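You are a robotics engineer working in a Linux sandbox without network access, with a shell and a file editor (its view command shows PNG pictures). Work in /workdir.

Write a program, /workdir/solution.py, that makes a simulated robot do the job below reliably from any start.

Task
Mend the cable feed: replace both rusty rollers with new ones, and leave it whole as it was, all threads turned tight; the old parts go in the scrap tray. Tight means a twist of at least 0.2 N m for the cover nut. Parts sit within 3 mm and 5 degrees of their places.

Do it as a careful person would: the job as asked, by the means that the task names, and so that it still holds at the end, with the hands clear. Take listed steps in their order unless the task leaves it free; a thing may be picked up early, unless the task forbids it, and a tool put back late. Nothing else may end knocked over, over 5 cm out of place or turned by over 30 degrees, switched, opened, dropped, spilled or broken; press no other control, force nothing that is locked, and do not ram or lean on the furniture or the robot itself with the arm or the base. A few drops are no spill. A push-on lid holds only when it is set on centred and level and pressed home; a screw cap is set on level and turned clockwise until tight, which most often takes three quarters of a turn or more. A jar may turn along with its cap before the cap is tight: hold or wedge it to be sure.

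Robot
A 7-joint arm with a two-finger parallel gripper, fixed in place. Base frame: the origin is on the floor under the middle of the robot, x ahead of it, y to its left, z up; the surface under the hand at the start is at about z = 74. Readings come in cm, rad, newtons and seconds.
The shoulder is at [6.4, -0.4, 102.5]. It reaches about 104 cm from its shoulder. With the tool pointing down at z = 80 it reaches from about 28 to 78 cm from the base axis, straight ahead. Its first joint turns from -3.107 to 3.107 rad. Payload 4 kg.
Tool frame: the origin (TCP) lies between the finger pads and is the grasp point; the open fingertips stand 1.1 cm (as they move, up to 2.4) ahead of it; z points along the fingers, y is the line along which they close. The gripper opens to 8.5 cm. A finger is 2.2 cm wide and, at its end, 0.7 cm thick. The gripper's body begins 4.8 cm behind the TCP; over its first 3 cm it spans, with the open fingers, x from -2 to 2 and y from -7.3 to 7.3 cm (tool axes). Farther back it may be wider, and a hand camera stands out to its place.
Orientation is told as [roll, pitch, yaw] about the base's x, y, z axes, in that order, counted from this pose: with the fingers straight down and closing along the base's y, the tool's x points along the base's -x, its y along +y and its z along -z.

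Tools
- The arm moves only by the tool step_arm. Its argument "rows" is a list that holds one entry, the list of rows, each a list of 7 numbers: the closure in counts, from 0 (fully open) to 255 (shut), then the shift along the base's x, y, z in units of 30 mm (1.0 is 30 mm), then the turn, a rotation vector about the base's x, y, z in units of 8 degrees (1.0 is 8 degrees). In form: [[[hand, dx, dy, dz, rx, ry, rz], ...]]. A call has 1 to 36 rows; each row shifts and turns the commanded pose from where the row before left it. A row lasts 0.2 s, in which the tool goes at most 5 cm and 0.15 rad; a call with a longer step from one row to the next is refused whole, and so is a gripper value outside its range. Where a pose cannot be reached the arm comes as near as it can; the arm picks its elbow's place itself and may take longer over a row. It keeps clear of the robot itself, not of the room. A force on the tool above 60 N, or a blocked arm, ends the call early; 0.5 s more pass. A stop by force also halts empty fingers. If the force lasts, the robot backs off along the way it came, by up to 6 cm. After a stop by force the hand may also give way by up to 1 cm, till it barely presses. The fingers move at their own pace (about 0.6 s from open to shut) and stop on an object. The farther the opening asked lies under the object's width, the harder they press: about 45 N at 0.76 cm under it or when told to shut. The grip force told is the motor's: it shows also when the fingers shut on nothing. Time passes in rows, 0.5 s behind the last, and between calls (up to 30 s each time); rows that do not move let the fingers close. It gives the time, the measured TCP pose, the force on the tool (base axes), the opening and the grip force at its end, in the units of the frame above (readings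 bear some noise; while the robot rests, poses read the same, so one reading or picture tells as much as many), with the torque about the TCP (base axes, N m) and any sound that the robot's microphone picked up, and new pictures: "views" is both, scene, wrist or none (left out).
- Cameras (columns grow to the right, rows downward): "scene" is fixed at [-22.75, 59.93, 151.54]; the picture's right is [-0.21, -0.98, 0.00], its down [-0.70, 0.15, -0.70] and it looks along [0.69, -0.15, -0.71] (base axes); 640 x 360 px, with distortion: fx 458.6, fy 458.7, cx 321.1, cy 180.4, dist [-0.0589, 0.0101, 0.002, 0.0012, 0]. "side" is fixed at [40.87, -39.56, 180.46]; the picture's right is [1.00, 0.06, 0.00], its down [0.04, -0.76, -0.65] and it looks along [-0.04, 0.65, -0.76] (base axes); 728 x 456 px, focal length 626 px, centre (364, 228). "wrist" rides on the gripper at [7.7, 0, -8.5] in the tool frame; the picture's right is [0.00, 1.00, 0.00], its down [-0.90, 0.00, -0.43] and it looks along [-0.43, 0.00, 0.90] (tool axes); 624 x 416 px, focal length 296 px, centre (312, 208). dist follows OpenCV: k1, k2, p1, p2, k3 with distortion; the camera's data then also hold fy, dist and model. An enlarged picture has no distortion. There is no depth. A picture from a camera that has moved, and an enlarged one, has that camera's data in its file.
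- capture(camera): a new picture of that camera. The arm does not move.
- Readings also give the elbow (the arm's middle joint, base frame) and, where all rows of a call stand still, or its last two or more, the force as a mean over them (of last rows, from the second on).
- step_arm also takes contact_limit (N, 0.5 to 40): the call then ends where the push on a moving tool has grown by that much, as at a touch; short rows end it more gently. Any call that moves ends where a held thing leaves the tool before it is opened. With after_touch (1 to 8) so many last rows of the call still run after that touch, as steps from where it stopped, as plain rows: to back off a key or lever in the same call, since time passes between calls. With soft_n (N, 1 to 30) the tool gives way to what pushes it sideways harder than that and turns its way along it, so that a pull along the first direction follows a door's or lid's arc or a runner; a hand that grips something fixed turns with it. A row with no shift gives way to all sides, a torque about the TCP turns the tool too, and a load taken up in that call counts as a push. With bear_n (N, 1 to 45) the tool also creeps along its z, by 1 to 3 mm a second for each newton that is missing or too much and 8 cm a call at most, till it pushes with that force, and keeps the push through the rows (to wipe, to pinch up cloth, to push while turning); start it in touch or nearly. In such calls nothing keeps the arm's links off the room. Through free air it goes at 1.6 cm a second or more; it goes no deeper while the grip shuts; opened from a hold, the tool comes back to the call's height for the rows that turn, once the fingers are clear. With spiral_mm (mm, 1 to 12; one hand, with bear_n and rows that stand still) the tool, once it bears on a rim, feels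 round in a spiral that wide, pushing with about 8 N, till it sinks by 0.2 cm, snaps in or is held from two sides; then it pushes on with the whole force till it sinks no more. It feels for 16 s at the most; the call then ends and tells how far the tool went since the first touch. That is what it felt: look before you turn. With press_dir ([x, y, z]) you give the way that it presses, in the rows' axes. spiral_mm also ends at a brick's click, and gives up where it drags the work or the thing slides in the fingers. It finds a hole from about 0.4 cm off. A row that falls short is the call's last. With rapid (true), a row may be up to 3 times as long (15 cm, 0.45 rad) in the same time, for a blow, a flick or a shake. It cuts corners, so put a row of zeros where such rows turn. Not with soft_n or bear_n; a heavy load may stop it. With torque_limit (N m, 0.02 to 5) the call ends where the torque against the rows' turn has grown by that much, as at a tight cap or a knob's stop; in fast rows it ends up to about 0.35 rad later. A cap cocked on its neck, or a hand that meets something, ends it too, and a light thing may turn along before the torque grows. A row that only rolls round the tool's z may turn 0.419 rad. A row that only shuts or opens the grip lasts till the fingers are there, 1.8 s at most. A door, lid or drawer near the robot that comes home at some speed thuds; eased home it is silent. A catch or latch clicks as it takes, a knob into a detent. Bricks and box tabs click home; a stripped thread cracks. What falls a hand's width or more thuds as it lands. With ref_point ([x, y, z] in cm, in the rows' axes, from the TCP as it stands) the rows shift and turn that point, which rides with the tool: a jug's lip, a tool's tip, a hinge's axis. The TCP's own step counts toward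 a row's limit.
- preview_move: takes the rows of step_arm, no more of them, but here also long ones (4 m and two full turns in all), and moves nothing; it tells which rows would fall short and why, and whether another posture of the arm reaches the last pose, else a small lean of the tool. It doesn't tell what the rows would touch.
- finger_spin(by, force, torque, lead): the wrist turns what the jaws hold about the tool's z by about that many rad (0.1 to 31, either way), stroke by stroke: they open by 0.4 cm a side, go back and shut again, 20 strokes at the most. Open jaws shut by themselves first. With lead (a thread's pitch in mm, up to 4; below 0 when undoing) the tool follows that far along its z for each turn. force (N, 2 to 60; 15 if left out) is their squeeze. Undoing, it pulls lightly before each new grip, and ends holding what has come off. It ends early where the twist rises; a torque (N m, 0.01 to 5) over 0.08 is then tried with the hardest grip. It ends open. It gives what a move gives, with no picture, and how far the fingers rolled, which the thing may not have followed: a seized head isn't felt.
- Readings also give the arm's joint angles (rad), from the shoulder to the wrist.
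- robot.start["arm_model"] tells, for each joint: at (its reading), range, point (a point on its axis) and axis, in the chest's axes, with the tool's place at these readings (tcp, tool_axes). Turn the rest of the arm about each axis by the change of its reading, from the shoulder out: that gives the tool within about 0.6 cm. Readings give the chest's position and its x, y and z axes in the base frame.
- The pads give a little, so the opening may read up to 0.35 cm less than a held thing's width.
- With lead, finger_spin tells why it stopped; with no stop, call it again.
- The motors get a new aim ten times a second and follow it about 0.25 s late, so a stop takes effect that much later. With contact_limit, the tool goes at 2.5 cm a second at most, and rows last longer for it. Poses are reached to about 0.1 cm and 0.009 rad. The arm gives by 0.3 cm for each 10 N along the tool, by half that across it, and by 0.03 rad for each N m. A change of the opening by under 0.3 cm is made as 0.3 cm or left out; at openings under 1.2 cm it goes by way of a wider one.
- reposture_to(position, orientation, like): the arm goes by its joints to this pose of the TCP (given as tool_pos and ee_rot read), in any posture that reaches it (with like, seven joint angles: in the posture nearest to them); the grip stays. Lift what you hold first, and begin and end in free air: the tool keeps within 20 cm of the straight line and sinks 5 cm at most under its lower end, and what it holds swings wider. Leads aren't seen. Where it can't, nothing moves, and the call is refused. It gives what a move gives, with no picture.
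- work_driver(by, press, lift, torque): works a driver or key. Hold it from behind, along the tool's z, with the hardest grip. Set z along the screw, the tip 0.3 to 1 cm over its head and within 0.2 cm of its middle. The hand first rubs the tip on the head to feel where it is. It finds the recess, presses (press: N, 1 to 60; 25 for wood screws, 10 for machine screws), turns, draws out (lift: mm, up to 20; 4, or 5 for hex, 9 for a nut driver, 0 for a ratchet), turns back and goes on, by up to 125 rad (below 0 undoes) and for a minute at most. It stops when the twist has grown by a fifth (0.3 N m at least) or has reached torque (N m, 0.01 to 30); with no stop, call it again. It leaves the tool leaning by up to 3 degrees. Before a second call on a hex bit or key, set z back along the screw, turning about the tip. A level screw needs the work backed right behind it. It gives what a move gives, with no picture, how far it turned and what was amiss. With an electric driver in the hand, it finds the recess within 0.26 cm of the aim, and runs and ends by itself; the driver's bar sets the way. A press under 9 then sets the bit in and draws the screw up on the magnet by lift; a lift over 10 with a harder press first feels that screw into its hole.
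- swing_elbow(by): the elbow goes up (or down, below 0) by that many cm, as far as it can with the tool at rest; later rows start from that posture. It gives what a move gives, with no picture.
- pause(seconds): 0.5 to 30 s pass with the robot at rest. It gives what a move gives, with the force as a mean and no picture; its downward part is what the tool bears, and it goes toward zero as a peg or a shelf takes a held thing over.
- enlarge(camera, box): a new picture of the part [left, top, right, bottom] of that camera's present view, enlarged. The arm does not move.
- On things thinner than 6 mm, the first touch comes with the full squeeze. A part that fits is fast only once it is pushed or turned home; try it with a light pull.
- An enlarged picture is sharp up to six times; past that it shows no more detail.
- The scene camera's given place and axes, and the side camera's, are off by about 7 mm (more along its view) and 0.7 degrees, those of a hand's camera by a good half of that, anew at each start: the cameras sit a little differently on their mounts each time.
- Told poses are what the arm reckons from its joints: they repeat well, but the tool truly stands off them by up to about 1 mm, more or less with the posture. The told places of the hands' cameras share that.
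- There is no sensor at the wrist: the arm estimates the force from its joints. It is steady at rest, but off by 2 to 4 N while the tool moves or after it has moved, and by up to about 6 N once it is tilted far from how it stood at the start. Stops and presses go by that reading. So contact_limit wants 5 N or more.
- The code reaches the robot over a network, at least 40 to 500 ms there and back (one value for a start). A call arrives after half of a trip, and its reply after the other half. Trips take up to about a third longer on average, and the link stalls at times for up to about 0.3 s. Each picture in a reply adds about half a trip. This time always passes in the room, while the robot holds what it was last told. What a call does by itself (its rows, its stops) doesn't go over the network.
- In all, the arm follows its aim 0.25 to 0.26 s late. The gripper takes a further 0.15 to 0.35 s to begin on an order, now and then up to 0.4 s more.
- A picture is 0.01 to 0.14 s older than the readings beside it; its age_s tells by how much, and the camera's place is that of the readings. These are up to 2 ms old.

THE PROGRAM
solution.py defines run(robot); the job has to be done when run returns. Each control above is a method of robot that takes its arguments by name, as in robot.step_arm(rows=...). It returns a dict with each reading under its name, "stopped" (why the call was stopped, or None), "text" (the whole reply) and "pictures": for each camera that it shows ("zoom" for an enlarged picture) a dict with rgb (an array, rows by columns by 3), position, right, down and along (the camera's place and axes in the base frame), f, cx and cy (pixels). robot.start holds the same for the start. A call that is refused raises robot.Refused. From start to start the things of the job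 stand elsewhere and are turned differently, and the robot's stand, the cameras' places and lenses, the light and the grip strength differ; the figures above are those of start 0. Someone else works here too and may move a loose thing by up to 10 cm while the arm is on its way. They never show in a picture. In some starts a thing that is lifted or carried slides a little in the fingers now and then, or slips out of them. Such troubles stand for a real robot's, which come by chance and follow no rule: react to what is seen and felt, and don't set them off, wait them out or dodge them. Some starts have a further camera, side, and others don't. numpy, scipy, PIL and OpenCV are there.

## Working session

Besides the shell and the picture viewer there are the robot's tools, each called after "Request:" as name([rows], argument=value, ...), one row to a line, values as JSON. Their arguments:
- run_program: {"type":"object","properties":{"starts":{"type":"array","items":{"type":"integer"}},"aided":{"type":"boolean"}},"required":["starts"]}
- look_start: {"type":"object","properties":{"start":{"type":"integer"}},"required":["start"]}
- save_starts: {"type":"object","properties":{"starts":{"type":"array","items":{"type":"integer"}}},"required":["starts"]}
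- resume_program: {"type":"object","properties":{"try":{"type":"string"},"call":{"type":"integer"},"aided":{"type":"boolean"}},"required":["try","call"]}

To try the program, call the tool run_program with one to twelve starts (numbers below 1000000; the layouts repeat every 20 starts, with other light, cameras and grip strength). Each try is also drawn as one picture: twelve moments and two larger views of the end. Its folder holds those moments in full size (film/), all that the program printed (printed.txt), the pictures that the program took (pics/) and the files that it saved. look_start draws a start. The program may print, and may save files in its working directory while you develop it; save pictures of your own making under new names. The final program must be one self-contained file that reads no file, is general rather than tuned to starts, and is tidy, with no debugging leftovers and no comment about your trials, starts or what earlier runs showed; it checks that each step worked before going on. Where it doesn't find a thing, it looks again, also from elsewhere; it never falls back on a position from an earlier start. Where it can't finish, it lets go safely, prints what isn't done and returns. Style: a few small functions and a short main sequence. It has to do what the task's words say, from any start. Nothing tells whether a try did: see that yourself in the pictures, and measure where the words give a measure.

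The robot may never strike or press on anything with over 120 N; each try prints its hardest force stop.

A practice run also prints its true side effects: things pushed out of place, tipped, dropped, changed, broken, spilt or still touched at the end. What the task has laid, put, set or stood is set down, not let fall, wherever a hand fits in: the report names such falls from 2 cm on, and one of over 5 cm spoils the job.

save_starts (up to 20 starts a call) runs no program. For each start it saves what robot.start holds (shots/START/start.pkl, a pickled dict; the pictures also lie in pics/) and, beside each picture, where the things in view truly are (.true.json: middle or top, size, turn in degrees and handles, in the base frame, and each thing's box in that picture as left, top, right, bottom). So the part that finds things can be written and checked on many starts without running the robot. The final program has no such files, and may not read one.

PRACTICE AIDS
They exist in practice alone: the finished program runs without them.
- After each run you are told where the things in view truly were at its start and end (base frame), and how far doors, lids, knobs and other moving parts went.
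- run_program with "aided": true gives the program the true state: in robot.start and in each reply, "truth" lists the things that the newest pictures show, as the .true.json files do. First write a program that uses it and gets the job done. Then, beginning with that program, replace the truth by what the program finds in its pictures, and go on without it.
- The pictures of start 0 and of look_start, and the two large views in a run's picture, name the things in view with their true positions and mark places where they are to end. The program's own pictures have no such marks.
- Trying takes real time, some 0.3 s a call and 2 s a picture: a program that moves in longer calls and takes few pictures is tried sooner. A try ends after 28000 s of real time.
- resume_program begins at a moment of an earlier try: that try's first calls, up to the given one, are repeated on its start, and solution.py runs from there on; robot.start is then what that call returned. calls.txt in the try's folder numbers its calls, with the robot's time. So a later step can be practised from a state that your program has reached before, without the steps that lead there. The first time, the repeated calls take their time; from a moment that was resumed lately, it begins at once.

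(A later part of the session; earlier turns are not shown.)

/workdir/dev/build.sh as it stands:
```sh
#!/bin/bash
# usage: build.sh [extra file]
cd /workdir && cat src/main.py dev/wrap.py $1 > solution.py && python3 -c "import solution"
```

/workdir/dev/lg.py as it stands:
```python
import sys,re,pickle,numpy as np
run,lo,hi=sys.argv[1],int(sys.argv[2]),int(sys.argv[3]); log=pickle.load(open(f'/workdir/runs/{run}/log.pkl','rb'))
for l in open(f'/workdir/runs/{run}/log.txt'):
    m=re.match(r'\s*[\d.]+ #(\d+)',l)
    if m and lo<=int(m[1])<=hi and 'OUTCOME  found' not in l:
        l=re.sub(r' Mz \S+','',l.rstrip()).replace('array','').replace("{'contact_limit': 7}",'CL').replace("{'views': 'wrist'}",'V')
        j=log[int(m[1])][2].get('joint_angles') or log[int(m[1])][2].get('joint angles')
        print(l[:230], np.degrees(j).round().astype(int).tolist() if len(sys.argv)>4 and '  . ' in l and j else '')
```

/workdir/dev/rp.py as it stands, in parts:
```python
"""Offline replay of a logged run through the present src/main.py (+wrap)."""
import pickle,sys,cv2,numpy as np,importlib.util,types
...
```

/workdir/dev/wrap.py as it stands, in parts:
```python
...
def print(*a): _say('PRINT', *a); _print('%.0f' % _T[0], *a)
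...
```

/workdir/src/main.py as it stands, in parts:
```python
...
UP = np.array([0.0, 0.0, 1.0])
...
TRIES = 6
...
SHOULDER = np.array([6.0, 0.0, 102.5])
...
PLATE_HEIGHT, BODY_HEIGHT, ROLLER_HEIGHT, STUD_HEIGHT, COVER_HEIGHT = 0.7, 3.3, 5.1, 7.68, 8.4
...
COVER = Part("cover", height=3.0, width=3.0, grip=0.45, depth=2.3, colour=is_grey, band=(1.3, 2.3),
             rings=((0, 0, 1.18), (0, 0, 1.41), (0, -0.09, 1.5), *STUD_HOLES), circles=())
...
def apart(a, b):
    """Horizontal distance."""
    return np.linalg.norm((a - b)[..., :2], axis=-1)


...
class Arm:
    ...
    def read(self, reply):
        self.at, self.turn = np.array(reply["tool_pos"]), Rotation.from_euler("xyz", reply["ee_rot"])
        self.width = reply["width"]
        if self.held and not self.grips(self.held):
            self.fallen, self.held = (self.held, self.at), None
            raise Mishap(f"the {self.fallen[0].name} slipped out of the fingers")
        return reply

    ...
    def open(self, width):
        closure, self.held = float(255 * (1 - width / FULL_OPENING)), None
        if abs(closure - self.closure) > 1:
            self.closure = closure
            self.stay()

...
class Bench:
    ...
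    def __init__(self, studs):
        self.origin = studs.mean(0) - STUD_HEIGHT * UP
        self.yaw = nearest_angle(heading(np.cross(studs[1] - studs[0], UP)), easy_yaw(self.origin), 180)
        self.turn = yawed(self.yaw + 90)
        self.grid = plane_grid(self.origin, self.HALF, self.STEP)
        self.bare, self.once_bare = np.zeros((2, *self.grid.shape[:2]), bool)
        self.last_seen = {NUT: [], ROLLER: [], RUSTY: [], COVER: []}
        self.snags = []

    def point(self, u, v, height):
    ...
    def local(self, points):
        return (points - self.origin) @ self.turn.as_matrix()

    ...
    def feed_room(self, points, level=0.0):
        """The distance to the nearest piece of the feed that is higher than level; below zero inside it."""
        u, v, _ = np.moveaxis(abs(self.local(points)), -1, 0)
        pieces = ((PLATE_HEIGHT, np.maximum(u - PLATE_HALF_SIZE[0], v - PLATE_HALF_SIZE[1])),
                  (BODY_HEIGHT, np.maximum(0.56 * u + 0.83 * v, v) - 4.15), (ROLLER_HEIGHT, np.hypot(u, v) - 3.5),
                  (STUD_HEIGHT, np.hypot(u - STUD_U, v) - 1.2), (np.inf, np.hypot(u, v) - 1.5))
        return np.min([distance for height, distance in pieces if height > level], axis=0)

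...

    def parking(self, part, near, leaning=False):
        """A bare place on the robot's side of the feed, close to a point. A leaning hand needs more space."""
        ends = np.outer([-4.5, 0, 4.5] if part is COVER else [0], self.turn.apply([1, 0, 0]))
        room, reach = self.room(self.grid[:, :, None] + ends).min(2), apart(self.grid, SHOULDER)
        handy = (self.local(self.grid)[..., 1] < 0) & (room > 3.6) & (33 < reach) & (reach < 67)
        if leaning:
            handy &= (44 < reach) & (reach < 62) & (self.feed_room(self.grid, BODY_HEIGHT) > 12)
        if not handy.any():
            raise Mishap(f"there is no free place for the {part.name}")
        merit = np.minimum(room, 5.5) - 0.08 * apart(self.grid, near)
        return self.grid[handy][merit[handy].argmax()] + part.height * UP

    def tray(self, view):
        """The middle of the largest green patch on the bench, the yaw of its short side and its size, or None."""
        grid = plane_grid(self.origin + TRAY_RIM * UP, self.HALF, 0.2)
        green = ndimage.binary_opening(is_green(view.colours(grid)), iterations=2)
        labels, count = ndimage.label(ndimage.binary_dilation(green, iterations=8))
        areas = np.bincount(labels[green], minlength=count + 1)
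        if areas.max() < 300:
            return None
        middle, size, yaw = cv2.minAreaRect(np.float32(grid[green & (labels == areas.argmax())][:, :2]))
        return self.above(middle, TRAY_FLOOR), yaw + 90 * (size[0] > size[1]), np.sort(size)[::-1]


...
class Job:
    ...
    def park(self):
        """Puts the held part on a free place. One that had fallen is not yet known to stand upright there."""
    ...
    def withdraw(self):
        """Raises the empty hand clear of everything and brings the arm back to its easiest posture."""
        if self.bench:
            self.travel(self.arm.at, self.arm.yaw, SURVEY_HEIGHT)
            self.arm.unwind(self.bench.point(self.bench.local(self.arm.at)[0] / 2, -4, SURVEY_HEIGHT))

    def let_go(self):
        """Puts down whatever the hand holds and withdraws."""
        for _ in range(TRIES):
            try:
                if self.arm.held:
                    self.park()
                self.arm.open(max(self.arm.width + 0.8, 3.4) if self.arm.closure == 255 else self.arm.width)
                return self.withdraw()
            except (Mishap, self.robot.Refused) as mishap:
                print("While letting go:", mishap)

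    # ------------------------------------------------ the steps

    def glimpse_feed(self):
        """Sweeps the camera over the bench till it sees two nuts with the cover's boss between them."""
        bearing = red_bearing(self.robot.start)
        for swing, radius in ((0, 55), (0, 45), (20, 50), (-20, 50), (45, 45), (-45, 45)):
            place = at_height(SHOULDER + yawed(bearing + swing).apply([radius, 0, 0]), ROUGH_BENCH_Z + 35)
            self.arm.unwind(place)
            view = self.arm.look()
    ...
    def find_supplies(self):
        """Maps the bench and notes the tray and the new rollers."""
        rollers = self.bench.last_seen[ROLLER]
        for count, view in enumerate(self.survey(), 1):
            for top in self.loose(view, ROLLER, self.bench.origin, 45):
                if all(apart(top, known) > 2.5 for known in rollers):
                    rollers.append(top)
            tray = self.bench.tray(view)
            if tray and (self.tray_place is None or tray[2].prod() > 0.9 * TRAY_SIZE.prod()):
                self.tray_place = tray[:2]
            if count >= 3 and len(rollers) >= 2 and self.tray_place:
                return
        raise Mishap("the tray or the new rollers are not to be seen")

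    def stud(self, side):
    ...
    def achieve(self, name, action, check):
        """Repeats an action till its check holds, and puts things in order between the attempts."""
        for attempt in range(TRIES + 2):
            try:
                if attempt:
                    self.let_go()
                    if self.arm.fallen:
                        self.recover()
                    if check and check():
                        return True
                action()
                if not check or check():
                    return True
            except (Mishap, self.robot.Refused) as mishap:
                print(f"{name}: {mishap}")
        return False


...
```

View /workdir/tmp/m.png

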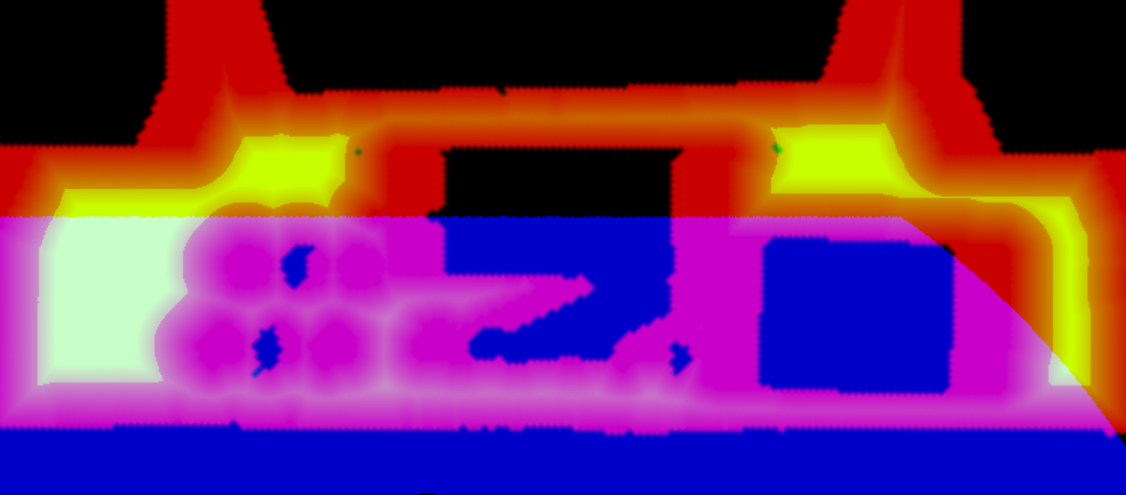

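View /workdir/runs/019_start26/film.png

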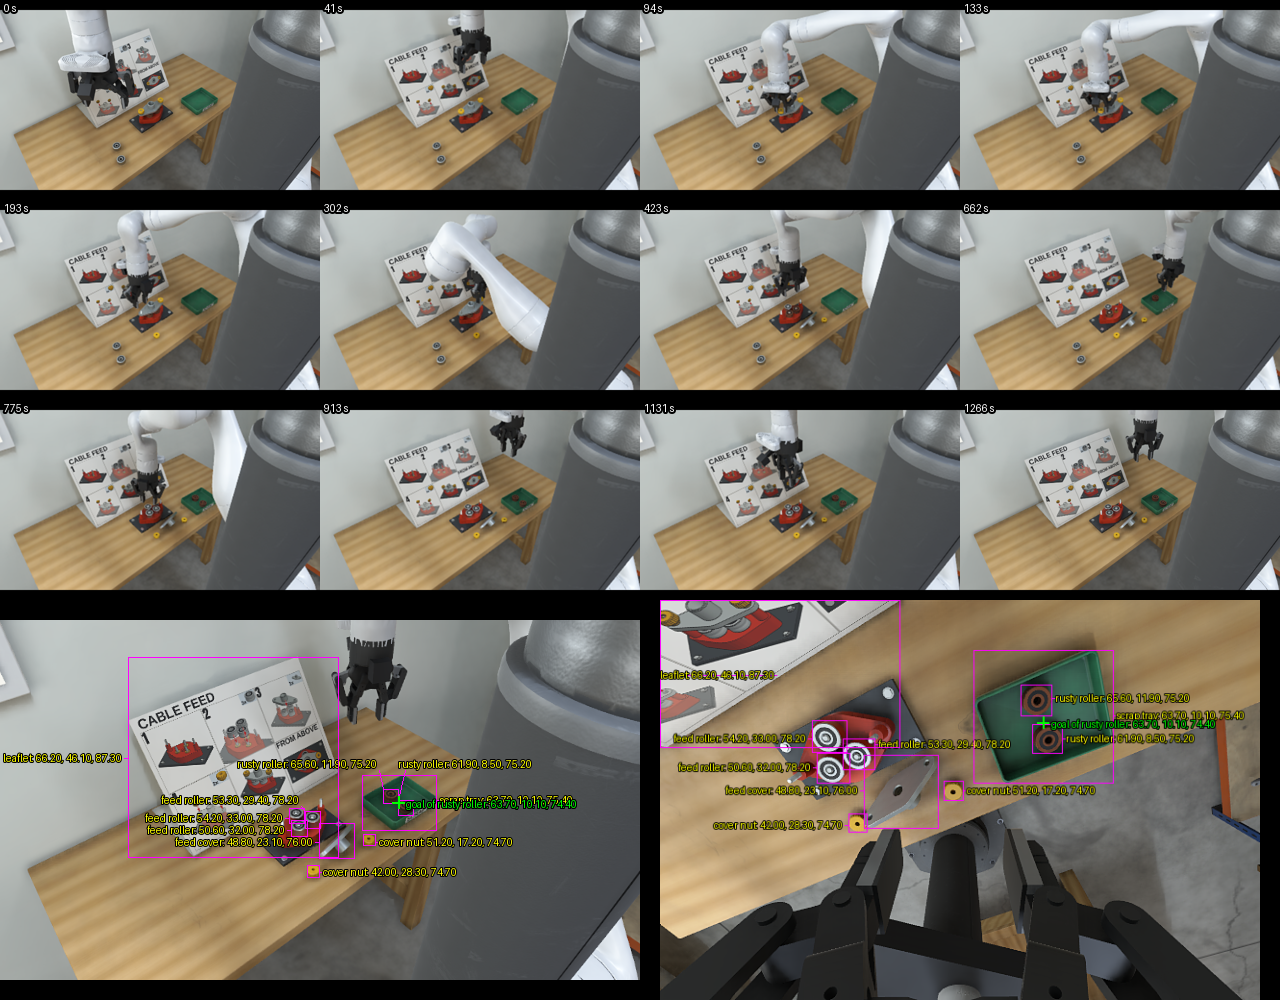

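```bash
cd /workdir; python3 - <<'E'
s=open('src/main.py').read()
old=s[s.index("    def parking(self"):s.index("    def tray(self, view)")]
new='''    def parking(self, part, near, leaning=False):
        """The top of a part on a bare place near a point, on the robot's side. A leaning hand needs more space."""
        spread = self.grid[:, :, None] + np.outer([-4.5, 0, 4.5], self.turn.apply([1, 0, 0]))
        if part is COVER:
            room = self.room(spread).min(2)
        else:
            room = np.minimum(self.room(self.grid), apart(spread, self.cover_place).min(2) - 2.5)
        reach = apart(self.grid, SHOULDER)
        handy = (self.local(self.grid)[..., 1] < 0) & (room > 3.6) & (33 < reach) & (reach < 67)
        if leaning:
            handy &= (44 < reach) & (reach < 62) & (self.feed_room(self.grid, BODY_HEIGHT) > 12)
        merit = 10 * handy + np.minimum(room, 5.5) - 0.08 * apart(self.grid, near)
        return self.grid.reshape(-1, 3)[merit.argmax()] + part.height * UP

'''
s=s.replace(old,new)
s=s.replace("        self.snags = []\n","        self.cover_place, self.snags = None, []\n")
s=s.replace('''        """Maps the bench and notes the tray and the new rollers."""''','''        """Maps the bench, notes the tray and the new rollers, and keeps a place free for the cover."""''')
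s=s.replace('''            if count >= 3 and len(rollers) >= 2 and self.tray_place:
                return
''','''            if count >= 3 and len(rollers) >= 2 and self.tray_place:
                self.bench.cover_place = self.bench.parking(COVER, self.bench.origin)
                return
''')
old=s[s.index("    def let_go(self):"):s.index("    # ------------------------------------------------ the steps")]
new='''    def let_go(self):
        """Puts down whatever the hand holds and withdraws. Tells whether it could."""
        for _ in range(TRIES):
            try:
                if self.arm.held:
                    self.park()
                self.arm.open(max(self.arm.width + 0.8, 3.4) if self.arm.closure == 255 else self.arm.width)
                self.withdraw()
                return True
            except (Mishap, self.robot.Refused) as mishap:
                print("While letting go:", mishap)
        return False

'''
s=s.replace(old,new)
s=s.replace('''                if attempt:
                    self.let_go()
                    if self.arm.fallen:''','''                if attempt:
                    if not self.let_go() and self.arm.held:
                        return False
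                    if self.arm.fallen:''')
open('src/main.py','w').write(s)
E
for r in 25 31; do grep -n "PRINT" runs/019_start$r/log.txt; done; python3 dev/lg.py 019_start31 196 262 | cut -c1-170
```

```text
276: 427.5 #180 PRINT scrap a rusty roller: the rusty roller slipped out of the fingers
599: 973.0 #411 PRINT The feed is mended.
361: 431.6 #228 PRINT fit a new roller: the new roller slipped out of the fingers
456: 544.6 #277 PRINT fit the cover: the cover slipped out of the fingers
669: 975.8 #441 PRINT The feed is mended.
 384.7 #196    . step_a 1  [58.08, 15.99, 86.94] [   0.2   -0.2 -125.3] F [0.4, 0.4, -0.6] w 4.75 0.1 
 384.7 #196 clear_yaw [26.54 52.48 75.67] -> -81.37 
 387.9 #197    . step_a 13  [26.51, 52.58, 86.96] [ -0.2   0.1 -81.4] F [-0.2, -1.3, -0.7] w 4.75 0.1 
 388.6 #198    . step_a 1 V [26.53, 52.53, 86.95] [ -0.3   0.3 -81.4] F [-0.3, -1.8, -0.7] w 4.75 0.1 
 388.6 #198 spot new roller [26.54 52.48 75.67] 12 -> ([26.54 52.28 75.67]) 
 388.6 #198 clear_yaw [26.54 52.28 75.67] -> -86.45 
 388.6 #198 standing_pose new roller [26.54 52.28 75.67] -86.45 -> ([26.57 52.3  75.67],-86.45) 
 389.7 #199    . step_a 1  [26.55, 52.23, 86.94] [  0.2  -0.1 -86.5] F [0.8, -0.2, 1.1] w 4.75 0.0 
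 390.6 #200    . step_a 2  [26.62, 52.4, 81.14] [ -0.3  -0.2 -86.5] F [1.8, -0.4, 0.6] w 4.75 0.1 
 391.4 #201    . step_a 1 V [26.61, 52.37, 81.15] [ -0.3  -0.1 -86.5] F [1.8, -0.2, 0.2] w 4.75 0.0 
 391.4 #201 spot new roller [26.57 52.3  75.67] 1.50 -> ([26.57 52.3  75.67]) 
 391.4 #201 standing_pose new roller [26.57 52.3  75.67] -86.45 -> ([26.56 52.28 75.67],-86.45) 
 394.0 #202    . step_a 10 CL [26.57, 52.28, 78.84] [  0.2  -0.1 -86.5] F [1.1, -0.4, 0.0] w 4.75 0.1 
 396.4 #203    . step_a 9 CL [26.58, 52.26, 76.53] [  0.1   0.3 -86.5] F [0.7, 0.2, 1.0] w 4.75 0.0 
 398.0 #204    . step_a 1  [26.58, 52.27, 76.56] [  0.1   0.3 -86.5] F [0.8, 0.1, 0.7] w 3.19 54.2 
 400.0 #205    . step_a 7 {'contact_limit': 12} [26.53, 52.25, 79.33] [  0.1   0.3 -86.5] F [0.5, 0.4, -3.2] w 3.19 53.9 
 400.0 #205 TRUTH feed roller [26.5, 52.4, 77.6] yaw -134.0 tilt 0 inhand 
 400.7 #206    . step_a 1  [26.55, 52.24, 81.49] [ -0.3  -0.1 -86.5] F [0.5, -0.2, -1.9] w 3.19 53.8 
 400.7 #206 TRUTH feed roller [26.5, 52.3, 79.8] yaw -134.0 tilt 0 inhand 
 404.3 #207    . step_a 15  [36.49, 38.98, 86.98] [  0.4   0.1 166.5] F [0.6, 0.0, -0.4] w 3.19 53.5 
 404.3 #207 TRUTH feed roller [36.5, 39.0, 85.2] yaw 119.0 tilt 0 inhand 
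 405.0 #208    . step_a 1  [36.46, 39.0, 86.89] [  0.4   0.1 166.6] F [0.5, -0.3, -0.4] w 3.19 53.6 
 405.0 #209 hold -> ([-0.    0.01 -0.87],R[ 0.  -0.3 -0. ]) 
 406.7 #210    . step_a 1  [36.48, 38.98, 83.52] [ -0.2   0.5 166.2] F [1.1, -0.6, -0.7] w 3.19 53.7 
 406.7 #210 TRUTH feed roller [36.5, 39.0, 81.8] yaw 119.0 tilt 0 inhand 
 407.5 #211    . step_a 1  [36.43, 39.03, 82.43] [ -0.1  -0.1 166.2] F [0.0, -1.5, -0.7] w 3.19 53.4 
 407.5 #211 TRUTH feed roller [36.5, 39.1, 80.7] yaw 119.0 tilt 0 inhand 
 410.7 #212    . step_a 12 CL [36.42, 39.02, 79.99] [ -0.1  -0.1 166.2] F [1.1, -1.6, 1.7] w 3.19 53.6 TOUCH 
 410.7 #212 TRUTH feed roller [36.4, 39.1, 78.3] yaw 119.0 tilt 0 inhand 
 411.6 #213    . step_a 2 CL [36.43, 39.03, 79.99] [ -0.1   0.  166.2] F [0.3, -2.9, 7.2] w 3.19 54.1 
 411.6 #213 lower [36.46 38.98 79.07] -193.69 1.90 ([-0.    0.01 -0.87],R[ 0.  -0.3 -0. ]) -> 79.94 
 413.0 #214    . step_a 1  [36.43, 39.02, 79.99] [ -0.1  -0.1 166.2] F [1.9, -0.9, 1.4] w 3.96 0.0 
 413.9 #215    . step_a 2  [36.39, 38.93, 86.63] [ -0.1   0.  166.2] F [1.7, -0.5, -0.4] w 3.96 0.2 
 414.7 #216    . step_a 1  [36.51, 39.08, 86.92] [ -0.1  -0.1 166.2] F [0.3, -1.5, -0.5] w 3.96 0.1 
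 415.4 #217    . step_a 1 V [36.52, 39.06, 86.92] [ -0.1  -0.1 166.2] F [0.3, -1.6, -0.5] w 3.96 0.0 
 415.4 #217 spot new roller [36.46 38.98 79.07] 0.25 -> ([36.4  39.04 79.07]) 
 415.4 #217 achieve fit a new roller -> True 
 416.7 #218    . step_a 1  [36.52, 39.06, 86.91] [ -0.1  -0.1 166.7] F [0.5, -1.2, -0.9] w 4.75 0.0 
 416.7 #218 clear_yaw [33.64 26.48 75.67] -> -136.23 
 418.9 #219    . step_a 8  [33.59, 26.46, 87.01] [   0.4    0.4 -136.4] F [0.6, -0.1, 0.5] w 4.75 0.0 
 419.6 #220    . step_a 1 V [33.61, 26.5, 87.01] [   0.4    0.3 -136.6] F [0.8, -0.3, 0.5] w 4.75 0.1 
 419.6 #220 spot new roller [33.64 26.48 75.67] 12 -> ([33.64 26.48 75.67],[41.44 30.28 75.67]) 
 419.6 #220 clear_yaw [33.64 26.48 75.67] -> -136.23 
 419.6 #220 standing_pose new roller [33.64 26.48 75.67] -136.23 -> ([33.64 26.46 75.67],-136.23) 
 420.6 #221    . step_a 1  [33.67, 26.46, 86.99] [  -0.2    0.2 -136.1] F [1.4, -1.0, 0.7] w 4.75 0.0 
 421.6 #222    . step_a 2  [33.67, 26.43, 81.05] [   0.    -0.1 -136.1] F [1.0, -1.6, 1.4] w 4.75 0.0 
 422.3 #223    . step_a 1 V [33.64, 26.43, 81.05] [   0.1    0.  -136.1] F [1.2, -1.8, 1.3] w 4.75 0.2 
 422.3 #223 spot new roller [33.64 26.46 75.67] 1.50 -> ([33.64 26.46 75.67]) 
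 422.3 #223 standing_pose new roller [33.64 26.46 75.67] -136.23 -> ([33.67 26.46 75.67],-136.23) 
 424.9 #224    . step_a 9 CL [33.72, 26.48, 78.81] [   0.1   -0.1 -136.6] F [2.1, -1.1, 2.5] w 4.75 0.1 
 427.2 #225    . step_a 9 CL [33.61, 26.44, 76.63] [   0.1   -0.1 -136.1] F [1.6, -0.9, 1.8] w 4.75 0.1 
 428.9 #226    . step_a 1  [33.61, 26.46, 76.65] [  -0.2    0.2 -136.1] F [1.7, -0.1, 0.2] w 3.17 53.2 
 430.8 #227    . step_a 7 {'contact_limit': 12} [33.66, 26.42, 79.4] [  -0.2    0.2 -136.1] F [1.6, -0.1, -0.4] w 3.17 54.1 
 430.8 #227 TRUTH feed roller [33.7, 26.6, 77.6] yaw 163.0 tilt 0 inhand 
 431.6 #228    . step_a 1  [33.59, 26.41, 81.44] [   0.2   -0.1 -136.1] F [1.4, -1.6, -0.5] w 2.2 2.7 
 431.6 #228 TRUTH feed roller [33.2, 26.2, 74.9] yaw 172.0 tilt 0 
 431.6 #228 PRINT fit a new roller: the new roller slipped out of the fingers 
 432.9 #229    . step_a 1  [33.59, 26.44, 81.43] [   0.2   -0.1 -136.1] F [1.3, -2.1, -0.2] w 3.41 0.0 
 434.1 #230    . step_a 2  [33.64, 26.43, 87.04] [  -0.1   -0.1 -136.1] F [1.3, -1.0, -1.2] w 3.41 0.1 
 435.4 #231    . step_a 4  [33.6, 26.47, 101.99] [  -0.1    0.4 -136.1] F [1.3, -0.9, -1.3] w 3.41 0.0 
 437.5 #232    . repost   [37.43, 33.94, 102.02] [   0.1   -0.1 -133. ] F [1.8, -1.8, 0.7] w 3.41 0.0 
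 441.2 #233    . step_a 16  [33.64, 26.35, 89.86] [  0.    0.1 113.6] F [1.9, -0.1, 0.5] w 3.41 0.0 
 442.0 #234    . step_a 1 V [33.65, 26.36, 89.88] [  0.    0.1 113.8] F [1.9, -0.1, 0.4] w 3.41 0.1 
 445.6 #235    . step_a 15  [33.61, 26.35, 89.97] [   0.    -0.2 -136.2] F [1.5, -1.0, -0.2] w 3.41 0.0 
 446.4 #236    . step_a 1 V [33.59, 26.35, 90.0] [   0.    -0.1 -136.3] F [0.9, -0.8, 0.4] w 3.41 0.1 
 450.0 #237    . step_a 15  [33.55, 26.5, 89.97] [  0.    0.1 -26. ] F [1.3, -1.7, -0.5] w 3.41 0.1 
 450.7 #238    . step_a 1 V [33.54, 26.51, 89.97] [ -0.1   0.1 -26.2] F [1.4, -1.5, -0.5] w 3.41 0.1 
 450.7 #238 spot new roller [36.46 38.98 79.07] 0.50 -> () 
 450.7 #238 spot new roller [36.46 38.98 79.07] 0.50 -> () 
 450.7 #238 spot new roller [36.46 38.98 79.07] 0.50 -> ([36.52 39.04 79.07]) 
 450.7 #238 spot new roller [39.1  36.32 79.07] 0.50 -> () 
 450.7 #238 spot new roller [39.1  36.32 79.07] 0.50 -> () 
 450.7 #238 spot new roller [39.1  36.32 79.07] 0.50 -> () 
 450.7 #238 spot new roller [40.05 40.13 79.07] 0.50 -> ([40.11 40.01 79.07]) 
 450.7 #238 spot cover [33.59 26.41 76.97] 15 -> () 
 450.7 #238 spot cover [33.59 26.41 76.97] 15 -> () 
 450.7 #238 spot cover [33.59 26.41 76.97] 15 -> () 
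 450.7 #238 lying_pose new roller [21.59 14.41 74.57] [45.59 38.41 83.37] -> ([33.1  26.11 74.96],[0.02 0.   1.  ],0.74) 
 473.0 #239    . step_a 30  [33.12, 26.04, 86.96] [  0.2   0.1 114.1] F [0.7, -0.6, 1.0] w 3.41 0.0 
 473.7 #240    . step_a 1 V [33.11, 26.06, 86.95] [  0.2   0.1 114.1] F [0.5, -0.8, 0.9] w 3.41 0.0 
 477.4 #241    . step_a 15  [33.14, 26.09, 87.03] [   0.    -0.1 -136.4] F [0.8, -0.6, -0.1] w 3.41 0.1 
 478.1 #242    . step_a 1 V [33.12, 26.1, 87.03] [   0.    -0.1 -136.5] F [0.7, -0.5, -0.1] w 3.41 0.1 
 481.7 #243    . step_a 15  [33.11, 26.09, 86.95] [  0.   -0.2 -25.9] F [1.2, -1.0, 0.0] w 3.41 0.1 
 482.5 #244    . step_a 1 V [33.11, 26.11, 86.96] [  0.   -0.2 -26.1] F [1.2, -0.9, 0.0] w 3.41 0.0 
 482.5 #244 spot new roller [36.46 38.98 79.07] 0.50 -> () 
 482.5 #244 spot new roller [36.46 38.98 79.07] 0.50 -> () 
 482.5 #244 spot new roller [36.46 38.98 79.07] 0.50 -> ([36.58 39.04 79.07]) 
 482.5 #244 spot new roller [39.1  36.32 79.07] 0.50 -> () 
 482.5 #244 spot new roller [39.1  36.32 79.07] 0.50 -> () 
 482.5 #244 spot new roller [39.1  36.32 79.07] 0.50 -> () 
 482.5 #244 spot new roller [40.05 40.13 79.07] 0.50 -> () 
 482.5 #244 spot new roller [40.05 40.13 79.07] 0.50 -> () 
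 482.5 #244 spot new roller [40.05 40.13 79.07] 0.50 -> ([40.17 39.95 79.07]) 
 482.5 #244 spot cover [33.1  26.11 76.97] 4.50 -> () 
 482.5 #244 spot cover [33.1  26.11 76.97] 4.50 -> () 
 482.5 #244 spot cover [33.1  26.11 76.97] 4.50 -> () 
 482.5 #244 lying_pose new roller [31.6  24.61 74.57] [34.6  27.61 83.37] -> ([33.26 26.02 74.93],[-0.18  0.06  0.98],0.73) 
 482.5 #244 stand_up new roller [33.59 26.41 81.44] -> True 
 499.2 #245    . step_a 7  [39.08, 36.32, 86.91] [ -0.4   0.  -75.4] F [0.1, -1.2, 0.0] w 3.41 0.0 
 500.0 #246    . step_a 1 V [39.08, 36.3, 87.0] [ -0.3   0.  -75.2] F [0.1, -1.3, 0.0] w 3.41 0.2 
 500.0 #246 spot new roller [39.1  36.32 79.07] 0.25 -> () 
 501.2 #247    . step_a 1  [39.09, 36.3, 87.0] [ -0.3   0.  -75.2] F [0.0, -1.3, 0.0] w 4.8 0.0 
 501.2 #247 clear_yaw [33.26 26.02 75.67] -> -136.34 
 503.6 #248    . step_a 9  [33.21, 26.06, 86.95] [  -0.1    0.3 -136.2] F [1.8, -1.1, 0.1] w 4.8 0.1 
 504.4 #249    . step_a 1 V [33.24, 26.07, 86.93] [   0.     0.2 -136. ] F [1.8, -1.1, -0.2] w 4.8 0.1 
 504.4 #249 spot new roller [33.26 26.02 75.67] 12 -> ([33.06 26.02 75.67],[41.46 30.32 75.67]) 
 504.4 #249 clear_yaw [33.06 26.02 75.67] -> -136.13 
 504.4 #249 standing_pose new roller [33.06 26.02 75.67] -136.13 -> ([33.1  26.06 75.67],-136.13) 
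 505.4 #250    . step_a 1  [33.13, 26.05, 86.89] [   0.     0.2 -136.5] F [1.7, -1.0, -0.2] w 4.8 0.1 
 506.4 #251    . step_a 2  [33.05, 26.02, 81.21] [   0.    -0.1 -136. ] F [1.7, -0.1, 2.1] w 4.8 0.1 
 507.1 #252    . step_a 1 V [33.04, 26.01, 81.23] [   0.     0.  -136.1] F [1.6, -0.1, 1.7] w 4.8 0.1 
 507.1 #252 spot new roller [33.1  26.06 75.67] 1.50 -> ([33.1  26.06 75.67]) 
 507.1 #252 standing_pose new roller [33.1  26.06 75.67] -136.13 -> ([33.09 26.04 75.67],-136.13) 
 509.9 #253    . step_a 10 CL [33.16, 26.05, 78.83] [   0.     0.  -136.1] F [1.2, -0.7, 1.1] w 4.8 0.1 
 512.2 #254    . step_a 9 CL [33.1, 26.04, 76.52] [   0.     0.  -136.1] F [0.5, -1.9, 1.1] w 4.8 0.2 
 513.4 #255    . step_a 1  [33.07, 26.02, 76.6] [   0.     0.  -136.1] F [0.7, -0.9, 0.1] w 3.17 53.8 
 515.3 #256    . step_a 7 {'contact_limit': 12} [33.14, 26.03, 79.31] [   0.     0.  -136.1] F [0.0, -1.0, -2.1] w 3.17 53.5 
 515.3 #256 TRUTH feed roller [33.2, 26.2, 77.6] yaw 172.0 tilt 0 inhand 
 516.1 #257    . step_a 1  [33.05, 26.04, 81.49] [   0.     0.  -136.1] F [1.4, -0.5, -0.6] w 3.17 54.0 
 516.1 #257 TRUTH feed roller [33.1, 26.2, 79.7] yaw 172.0 tilt 0 inhand 
 518.4 #258    . step_a 9  [39.16, 36.29, 86.91] [  0.1  -0.2 -75.5] F [0.2, -1.8, -1.2] w 3.17 54.1 
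 518.4 #258 TRUTH feed roller [39.1, 36.4, 85.2] yaw -128.0 tilt 0 inhand 
 519.2 #259    . step_a 1  [39.14, 36.31, 86.91] [  0.1  -0.2 -75.5] F [0.4, -1.2, -0.7] w 3.17 53.7 
 519.2 #260 hold -> ([-0.03  0.   -0.89],R[-0.   0.1  0. ]) 
 520.9 #261    . step_a 1  [39.06, 36.29, 83.4] [  0.    0.1 -75.1] F [0.4, 0.2, -1.5] w 3.17 53.7 
 520.9 #261 TRUTH feed roller [39.0, 36.4, 81.7] yaw -127.0 tilt 0 inhand 
 521.7 #262    . step_a 1  [39.13, 36.32, 82.54] [ -0.1  -0.3 -75.6] F [1.4, -0.8, -0.2] w 3.17 53.8 
 521.7 #262 TRUTH feed roller [39.1, 36.5, 80.8] yaw -128.0 tilt 0 inhand 
```

```bash
cd /workdir; bash dev/build.sh
```

```text
(no output)
```

Request:
run_program(starts=[26,20,29,30,32,33,34,35,36,38,39,41], aided=true)

```text
start 26: the program ran to its end; ended at 971 s after 389 calls; force stops 0; side effects: none; picture: runs/020_start26/film.png
truly, at the start (base frame, cm): feed roller middle [35.4, 43.1, 74.8], turned -144.0 degrees; feed roller middle [29.6, 40.2, 74.8], turned 66.0 degrees; feed cover middle [52.7, 31.5, 80.9], turned -45.0 degrees; cover nut middle [49.0, 35.2, 80.9], turned -45.0 degrees; cover nut middle [56.4, 27.8, 80.9], turned -45.0 degrees; rusty roller middle [50.6, 32.0, 78.2], turned -45.0 degrees; rusty roller middle [53.2, 29.4, 78.2], turned -45.0 degrees; scrap top [63.7, 10.1, 74.4], turned -48.0 degrees
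truly, at the end (base frame, cm): feed roller middle [54.2, 33.0, 78.2], turned -45.0 degrees; feed roller middle [50.6, 32.0, 78.2], turned 146.0 degrees; feed roller middle [53.2, 29.4, 78.2], turned 110.0 degrees; feed cover middle [52.6, 31.5, 80.9], turned -45.0 degrees; cover nut middle [56.4, 27.8, 80.9], turned -141.0 degrees; cover nut middle [49.0, 35.2, 80.9], turned -130.0 degrees; rusty roller middle [61.9, 8.4, 75.2], turned 11.0 degrees; rusty roller middle [65.6, 11.9, 75.2], turned -106.0 degrees; scrap top [63.7, 10.1, 74.4], turned -48.0 degrees; leaflet middle [66.2, 46.1, 87.3], turned -44.0 degrees; scrap tray middle [63.7, 10.1, 75.4], turned -48.0 degrees
971 The feed is mended.

start 20: the program ran to its end; ended at 824 s after 397 calls; force stops 0; side effects: none; picture: runs/020_start20/film.png
truly, at the start (base frame, cm): feed roller middle [39.5, 30.9, 74.8], turned 49.0 degrees; feed roller middle [28.5, 73.2, 74.8], turned -127.0 degrees; feed cover middle [38.5, 45.6, 80.9], turned -45.0 degrees; cover nut middle [34.9, 49.3, 80.9], turned -45.0 degrees; cover nut middle [42.2, 41.9, 80.9], turned -45.0 degrees; rusty roller middle [36.5, 46.2, 78.2], turned -45.0 degrees; rusty roller middle [39.1, 43.5, 78.2], turned -45.0 degrees; scrap top [54.6, 30.5, 74.4], turned -37.0 degrees; scrap tray middle [54.6, 30.5, 75.4], turned -37.0 degrees
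truly, at the end (base frame, cm): feed roller middle [40.0, 47.1, 78.2], turned -45.0 degrees; feed roller middle [39.1, 43.5, 78.2], turned 110.0 degrees; feed roller middle [36.5, 46.2, 78.2], turned -113.0 degrees; feed cover middle [38.6, 45.6, 80.9], turned -46.0 degrees; cover nut middle [42.2, 41.9, 80.9], turned -152.0 degrees; cover nut middle [34.9, 49.3, 80.9], turned -145.0 degrees; rusty roller middle [56.1, 32.5, 75.2], turned 20.0 degrees; rusty roller middle [53.1, 28.6, 75.2], turned -96.0 degrees; scrap top [54.6, 30.5, 74.4], turned -37.0 degrees; leaflet middle [55.8, 55.7, 87.3], turned -45.0 degrees; scrap tray middle [54.6, 30.5, 75.4], turned -37.0 degrees
824 The feed is mended.

start 29: the program ran to its end; ended at 892 s after 398 calls; force stops 0; side effects: none; picture: runs/020_start29/film.png
truly, at the start (base frame, cm): feed roller middle [43.6, 36.5, 78.2], turned -45.0 degrees; feed roller middle [33.1, 34.2, 74.8], turned -80.0 degrees; feed roller middle [31.4, 50.1, 74.8], turned -24.0 degrees; feed cover middle [42.1, 35.0, 80.9], turned -45.0 degrees; cover nut middle [38.4, 38.7, 80.9], turned -45.0 degrees; cover nut middle [45.7, 31.3, 80.9], turned -45.0 degrees; rusty roller middle [40.0, 35.6, 78.2], turned -45.0 degrees; rusty roller middle [42.6, 32.9, 78.2], turned -45.0 degrees; scrap top [57.1, 19.1, 74.4], turned -28.0 degrees; leaflet middle [62.4, 42.6, 87.3], turned -46.0 degrees; scrap tray middle [57.1, 19.1, 75.4], turned -28.0 degrees
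truly, at the end (base frame, cm): feed roller middle [43.6, 36.5, 78.2], turned -45.0 degrees; feed roller middle [40.0, 35.6, 78.2], turned -147.0 degrees; feed roller middle [42.6, 33.0, 78.2], turned 18.0 degrees; feed cover middle [42.1, 35.0, 80.9], turned -45.0 degrees; cover nut middle [45.7, 31.3, 80.9], turned -140.0 degrees; cover nut middle [38.4, 38.7, 80.9], turned -135.0 degrees; rusty roller middle [56.0, 17.0, 75.2], turned 32.0 degrees; rusty roller middle [58.3, 21.4, 75.2], turned -88.0 degrees; scrap top [57.1, 19.1, 74.4], turned -28.0 degrees; leaflet middle [62.4, 42.6, 87.3], turned -46.0 degrees; scrap tray middle [57.1, 19.1, 75.4], turned -28.0 degrees
892 The feed is mended.

start 30: the program ran to its end; ended at 840 s after 394 calls; force stops 0; side effects: none; picture: runs/020_start30/film.png
truly, at the start (base frame, cm): feed roller middle [52.1, 49.3, 74.8], turned 131.0 degrees; feed roller middle [60.7, 39.5, 74.8], turned 67.0 degrees; feed cover middle [52.7, 38.5, 80.9], turned -45.0 degrees; cover nut middle [49.0, 42.2, 80.9], turned -45.0 degrees; cover nut middle [56.4, 34.9, 80.9], turned -45.0 degrees; rusty roller middle [50.6, 39.1, 78.2], turned -45.0 degrees; rusty roller middle [53.2, 36.5, 78.2], turned -45.0 degrees; scrap top [66.1, 18.7, 74.4], turned -63.0 degrees; scrap tray middle [66.1, 18.7, 75.4], turned -63.0 degrees
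truly, at the end (base frame, cm): feed roller middle [54.2, 40.1, 78.2], turned -45.0 degrees; feed roller middle [53.2, 36.4, 78.2], turned -21.0 degrees; feed roller middle [50.6, 39.1, 78.2], turned 167.0 degrees; feed cover middle [52.7, 38.6, 80.9], turned -45.0 degrees; cover nut middle [56.4, 34.9, 80.9], turned -138.0 degrees; cover nut middle [49.0, 42.2, 80.9], turned -131.0 degrees; rusty roller middle [63.9, 17.6, 75.2], turned -5.0 degrees; rusty roller middle [68.5, 19.9, 75.2], turned -123.0 degrees; scrap top [66.1, 18.7, 74.4], turned -63.0 degrees; leaflet middle [66.1, 53.7, 87.3], turned -45.0 degrees; scrap tray middle [66.1, 18.7, 75.4], turned -63.0 degrees
840 The feed is mended.

start 32: the program ran to its end; ended at 983 s after 391 calls; force stops 0; side effects: none; picture: runs/020_start32/film.png
truly, at the start (base frame, cm): feed roller middle [50.7, 43.6, 78.2], turned -45.0 degrees; feed roller middle [37.5, 46.1, 74.8], turned -106.0 degrees; feed roller middle [35.6, 56.0, 74.8], turned 68.0 degrees; feed cover middle [49.1, 42.1, 80.9], turned -45.0 degrees; cover nut middle [45.5, 45.8, 80.9], turned -45.0 degrees; cover nut middle [52.8, 38.4, 80.9], turned -45.0 degrees; rusty roller middle [47.1, 42.6, 78.2], turned -45.0 degrees; rusty roller middle [49.7, 40.0, 78.2], turned -45.0 degrees; scrap top [60.6, 26.0, 74.4], turned 36.0 degrees; scrap tray middle [60.6, 26.0, 75.4], turned 36.0 degrees
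truly, at the end (base frame, cm): feed roller middle [50.7, 43.6, 78.2], turned -45.0 degrees; feed roller middle [47.1, 42.7, 78.2], turned -147.0 degrees; feed roller middle [49.7, 40.0, 78.2], turned 110.0 degrees; feed cover middle [49.2, 42.1, 80.9], turned -45.0 degrees; cover nut middle [52.8, 38.4, 80.9], turned -143.0 degrees; cover nut middle [45.5, 45.8, 80.9], turned -133.0 degrees; rusty roller middle [59.3, 28.0, 75.2], turned -85.0 degrees; rusty roller middle [62.1, 23.9, 75.2], turned 157.0 degrees; scrap top [60.6, 26.0, 74.4], turned 36.0 degrees; leaflet middle [64.5, 54.6, 87.3], turned -45.0 degrees; scrap tray middle [60.6, 26.0, 75.4], turned 36.0 degrees
982 The feed is mended.

start 33: the program ran to its end; ended at 908 s after 401 calls; force stops 0; side effects: none; picture: runs/020_start33/film.png
truly, at the start (base frame, cm): feed roller middle [36.3, 44.0, 74.8], turned 152.0 degrees; feed roller middle [50.4, 46.8, 74.8], turned -161.0 degrees; feed cover middle [56.2, 35.0, 80.9], turned -45.0 degrees; cover nut middle [52.5, 38.7, 80.9], turned -45.0 degrees; cover nut middle [59.9, 31.3, 80.9], turned -45.0 degrees; rusty roller middle [54.1, 35.6, 78.2], turned -45.0 degrees; rusty roller middle [56.8, 32.9, 78.2], turned -45.0 degrees; scrap top [68.2, 18.2, 74.4], turned -62.0 degrees
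truly, at the end (base frame, cm): feed roller middle [57.7, 36.5, 78.2], turned -45.0 degrees; feed roller middle [56.7, 33.0, 78.2], turned -159.0 degrees; feed roller middle [54.1, 35.6, 78.2], turned -71.0 degrees; feed cover middle [56.2, 35.0, 80.9], turned -45.0 degrees; cover nut middle [59.9, 31.3, 80.9], turned -139.0 degrees; cover nut middle [52.5, 38.7, 80.9], turned -64.0 degrees; rusty roller middle [66.0, 17.1, 75.2], turned -4.0 degrees; rusty roller middle [70.5, 19.5, 75.2], turned -120.0 degrees; scrap top [68.2, 18.2, 74.4], turned -62.0 degrees; leaflet middle [70.3, 49.1, 87.3], turned -45.0 degrees; scrap tray middle [68.2, 18.2, 75.4], turned -62.0 degrees
292 take off a nut: the nut slipped out of the fingers
908 The feed is mended.

start 34: the program ran to its end; ended at 887 s after 388 calls; force stops 0; side effects: none; picture: runs/020_start34/film.png
truly, at the start (base frame, cm): feed roller middle [45.1, 58.9, 74.8], turned -135.0 degrees; feed roller middle [40.6, 41.0, 74.8], turned -23.0 degrees; feed cover middle [52.7, 45.6, 80.9], turned -45.0 degrees; cover nut middle [49.0, 49.3, 80.9], turned -45.0 degrees; cover nut middle [56.3, 41.9, 80.9], turned -45.0 degrees; rusty roller middle [50.6, 46.2, 78.2], turned -45.0 degrees; rusty roller middle [53.2, 43.5, 78.2], turned -45.0 degrees; scrap top [64.8, 27.9, 74.4], turned -44.0 degrees; scrap tray middle [64.8, 27.9, 75.4], turned -44.0 degrees; leaflet middle [66.7, 58.8, 87.3], turned -44.0 degrees
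truly, at the end (base frame, cm): feed roller middle [54.2, 47.1, 78.2], turned -45.0 degrees; feed roller middle [53.2, 43.6, 78.2], turned 129.0 degrees; feed roller middle [50.6, 46.2, 78.2], turned -88.0 degrees; feed cover middle [52.6, 45.7, 80.9], turned -45.0 degrees; cover nut middle [56.3, 41.9, 80.9], turned -147.0 degrees; cover nut middle [49.0, 49.3, 80.9], turned -136.0 degrees; rusty roller middle [63.2, 26.2, 75.2], turned 15.0 degrees; rusty roller middle [66.7, 29.8, 75.2], turned -103.0 degrees; scrap top [64.8, 27.9, 74.4], turned -44.0 degrees; leaflet middle [66.7, 58.8, 87.3], turned -44.0 degrees; scrap tray middle [64.8, 27.9, 75.4], turned -44.0 degrees
887 The feed is mended.

start 35: the program ran to its end; ended at 860 s after 391 calls; force stops 0; side effects: none; picture: runs/020_start35/film.png
truly, at the start (base frame, cm): feed roller middle [40.1, 33.0, 78.2], turned -45.0 degrees; feed roller middle [23.1, 34.2, 74.8], turned -94.0 degrees; feed roller middle [16.7, 49.1, 74.8], turned 108.0 degrees; feed cover middle [38.5, 31.5, 80.9], turned -45.0 degrees; cover nut middle [34.9, 35.1, 80.9], turned -45.0 degrees; cover nut middle [42.2, 27.8, 80.9], turned -45.0 degrees; rusty roller middle [36.5, 32.0, 78.2], turned -45.0 degrees; rusty roller middle [39.1, 29.4, 78.2], turned -45.0 degrees; scrap top [49.8, 16.0, 74.4], turned -65.0 degrees; scrap tray middle [49.8, 16.0, 75.4], turned -65.0 degrees
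truly, at the end (base frame, cm): feed roller middle [40.1, 33.0, 78.2], turned -45.0 degrees; feed roller middle [36.5, 32.0, 78.2], turned -173.0 degrees; feed roller middle [39.1, 29.4, 78.2], turned 135.0 degrees; feed cover middle [38.6, 31.5, 80.9], turned -45.0 degrees; cover nut middle [42.2, 27.8, 80.9], turned -149.0 degrees; cover nut middle [34.9, 35.1, 80.9], turned -136.0 degrees; rusty roller middle [47.6, 15.0, 75.2], turned -9.0 degrees; rusty roller middle [52.2, 17.1, 75.2], turned -125.0 degrees; scrap top [49.8, 16.0, 74.4], turned -65.0 degrees; leaflet middle [51.8, 46.4, 87.3], turned -44.0 degrees; scrap tray middle [49.8, 16.0, 75.4], turned -65.0 degrees
860 The feed is mended.

start 36: the program ran to its end; ended at 822 s after 394 calls; force stops 0; side effects: none; picture: runs/020_start36/film.png
truly, at the start (base frame, cm): feed roller middle [51.0, 26.0, 74.8], turned 81.0 degrees; feed roller middle [36.6, 38.3, 74.8], turned -7.0 degrees; feed cover middle [52.7, 38.5, 80.9], turned -45.0 degrees; cover nut middle [49.0, 42.2, 80.9], turned -45.0 degrees; cover nut middle [56.3, 34.9, 80.9], turned -45.0 degrees; rusty roller middle [50.6, 39.1, 78.2], turned -45.0 degrees; rusty roller middle [53.2, 36.5, 78.2], turned -45.0 degrees; scrap top [67.0, 16.3, 74.4], turned -71.0 degrees
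truly, at the end (base frame, cm): feed roller middle [54.2, 40.1, 78.2], turned -45.0 degrees; feed roller middle [50.6, 39.1, 78.2], turned 39.0 degrees; feed roller middle [53.2, 36.5, 78.2], turned 45.0 degrees; feed cover middle [52.7, 38.6, 80.9], turned -45.0 degrees; cover nut middle [56.3, 34.9, 80.9], turned -139.0 degrees; cover nut middle [49.0, 42.2, 80.9], turned -132.0 degrees; rusty roller middle [64.8, 15.5, 75.2], turned -16.0 degrees; rusty roller middle [69.5, 17.1, 75.2], turned -130.0 degrees; scrap top [67.0, 16.3, 74.4], turned -71.0 degrees; leaflet middle [65.0, 54.0, 87.3], turned -47.0 degrees; scrap tray middle [67.0, 16.3, 75.4], turned -71.0 degrees
822 The feed is mended.

start 38: the program ran to its end; ended at 849 s after 392 calls; force stops 0; side effects: none; picture: runs/020_start38/film.png
truly, at the start (base frame, cm): feed roller middle [32.4, 53.1, 74.8], turned -88.0 degrees; feed roller middle [24.4, 61.6, 74.8], turned -161.0 degrees; feed cover middle [45.6, 38.5, 80.9], turned -45.0 degrees; cover nut middle [41.9, 42.2, 80.9], turned -45.0 degrees; cover nut middle [49.3, 34.9, 80.9], turned -45.0 degrees; rusty roller middle [43.5, 39.1, 78.2], turned -45.0 degrees; rusty roller middle [46.2, 36.5, 78.2], turned -45.0 degrees; scrap top [53.4, 22.5, 74.4], turned -6.0 degrees
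truly, at the end (base frame, cm): feed roller middle [47.1, 40.1, 78.2], turned -45.0 degrees; feed roller middle [43.6, 39.1, 78.2], turned -172.0 degrees; feed roller middle [46.1, 36.4, 78.2], turned 5.0 degrees; feed cover middle [45.6, 38.6, 80.9], turned -45.0 degrees; cover nut middle [49.3, 34.9, 80.9], turned -144.0 degrees; cover nut middle [41.9, 42.2, 80.9], turned -134.0 degrees; rusty roller middle [53.1, 20.0, 75.2], turned 53.0 degrees; rusty roller middle [53.8, 25.0, 75.2], turned -66.0 degrees; scrap top [53.4, 22.5, 74.4], turned -6.0 degrees; leaflet middle [59.7, 52.6, 87.3], turned -45.0 degrees; scrap tray middle [53.4, 22.5, 75.4], turned -6.0 degrees
849 The feed is mended.

start 39: the program ran to its end; ended at 900 s after 385 calls; force stops 0; side effects: none; picture: runs/020_start39/film.png
truly, at the start (base frame, cm): feed roller middle [53.1, 25.0, 74.8], turned -9.0 degrees; feed roller middle [44.6, 33.3, 74.8], turned -61.0 degrees; feed cover middle [56.2, 35.0, 80.9], turned -45.0 degrees; cover nut middle [52.5, 38.7, 80.9], turned -45.0 degrees; cover nut middle [59.9, 31.3, 80.9], turned -45.0 degrees; rusty roller middle [54.1, 35.6, 78.2], turned -45.0 degrees; rusty roller middle [56.8, 32.9, 78.2], turned -45.0 degrees; scrap top [75.1, 14.5, 74.4], turned -50.0 degrees; scrap tray middle [75.1, 14.5, 75.4], turned -50.0 degrees
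truly, at the end (base frame, cm): feed roller middle [57.7, 36.5, 78.2], turned -45.0 degrees; feed roller middle [54.2, 35.6, 78.2], turned -52.0 degrees; feed roller middle [56.8, 32.9, 78.2], turned 3.0 degrees; feed cover middle [56.3, 35.0, 80.9], turned -45.0 degrees; cover nut middle [59.9, 31.3, 80.9], turned -139.0 degrees; cover nut middle [52.5, 38.7, 80.9], turned -123.0 degrees; rusty roller middle [73.3, 13.0, 75.2], turned 9.0 degrees; rusty roller middle [77.2, 16.0, 75.2], turned -110.0 degrees; scrap top [75.1, 14.5, 74.4], turned -50.0 degrees; leaflet middle [69.5, 49.2, 87.3], turned -45.0 degrees; scrap tray middle [75.1, 14.5, 75.4], turned -50.0 degrees
900 The feed is mended.

start 41: the program ran to its end; ended at 854 s after 394 calls; force stops 0; side effects: none; picture: runs/020_start41/film.png
truly, at the start (base frame, cm): feed roller middle [57.4, 33.2, 74.8], turned -162.0 degrees; feed roller middle [24.8, 48.4, 74.8], turned 0.0 degrees; feed cover middle [45.6, 38.5, 80.9], turned -45.0 degrees; cover nut middle [41.9, 42.2, 80.9], turned -45.0 degrees; cover nut middle [49.3, 34.9, 80.9], turned -45.0 degrees; rusty roller middle [43.5, 39.1, 78.2], turned -45.0 degrees; rusty roller middle [46.2, 36.5, 78.2], turned -45.0 degrees; scrap top [60.1, 17.8, 74.4], turned -32.0 degrees; scrap tray middle [60.1, 17.8, 75.4], turned -32.0 degrees
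truly, at the end (base frame, cm): feed roller middle [47.1, 40.1, 78.2], turned -45.0 degrees; feed roller middle [43.5, 39.1, 78.2], turned 0.0 degrees; feed roller middle [46.2, 36.5, 78.2], turned 36.0 degrees; feed cover middle [45.6, 38.5, 80.9], turned -45.0 degrees; cover nut middle [49.3, 34.9, 80.9], turned -144.0 degrees; cover nut middle [41.9, 42.2, 80.9], turned -136.0 degrees; rusty roller middle [58.9, 15.7, 75.2], turned 27.0 degrees; rusty roller middle [61.5, 19.9, 75.2], turned -91.0 degrees; scrap top [60.1, 17.8, 74.4], turned -32.0 degrees; leaflet middle [59.6, 52.2, 87.3], turned -46.0 degrees; scrap tray middle [60.1, 17.8, 75.4], turned -32.0 degrees
854 The feed is mended.
```

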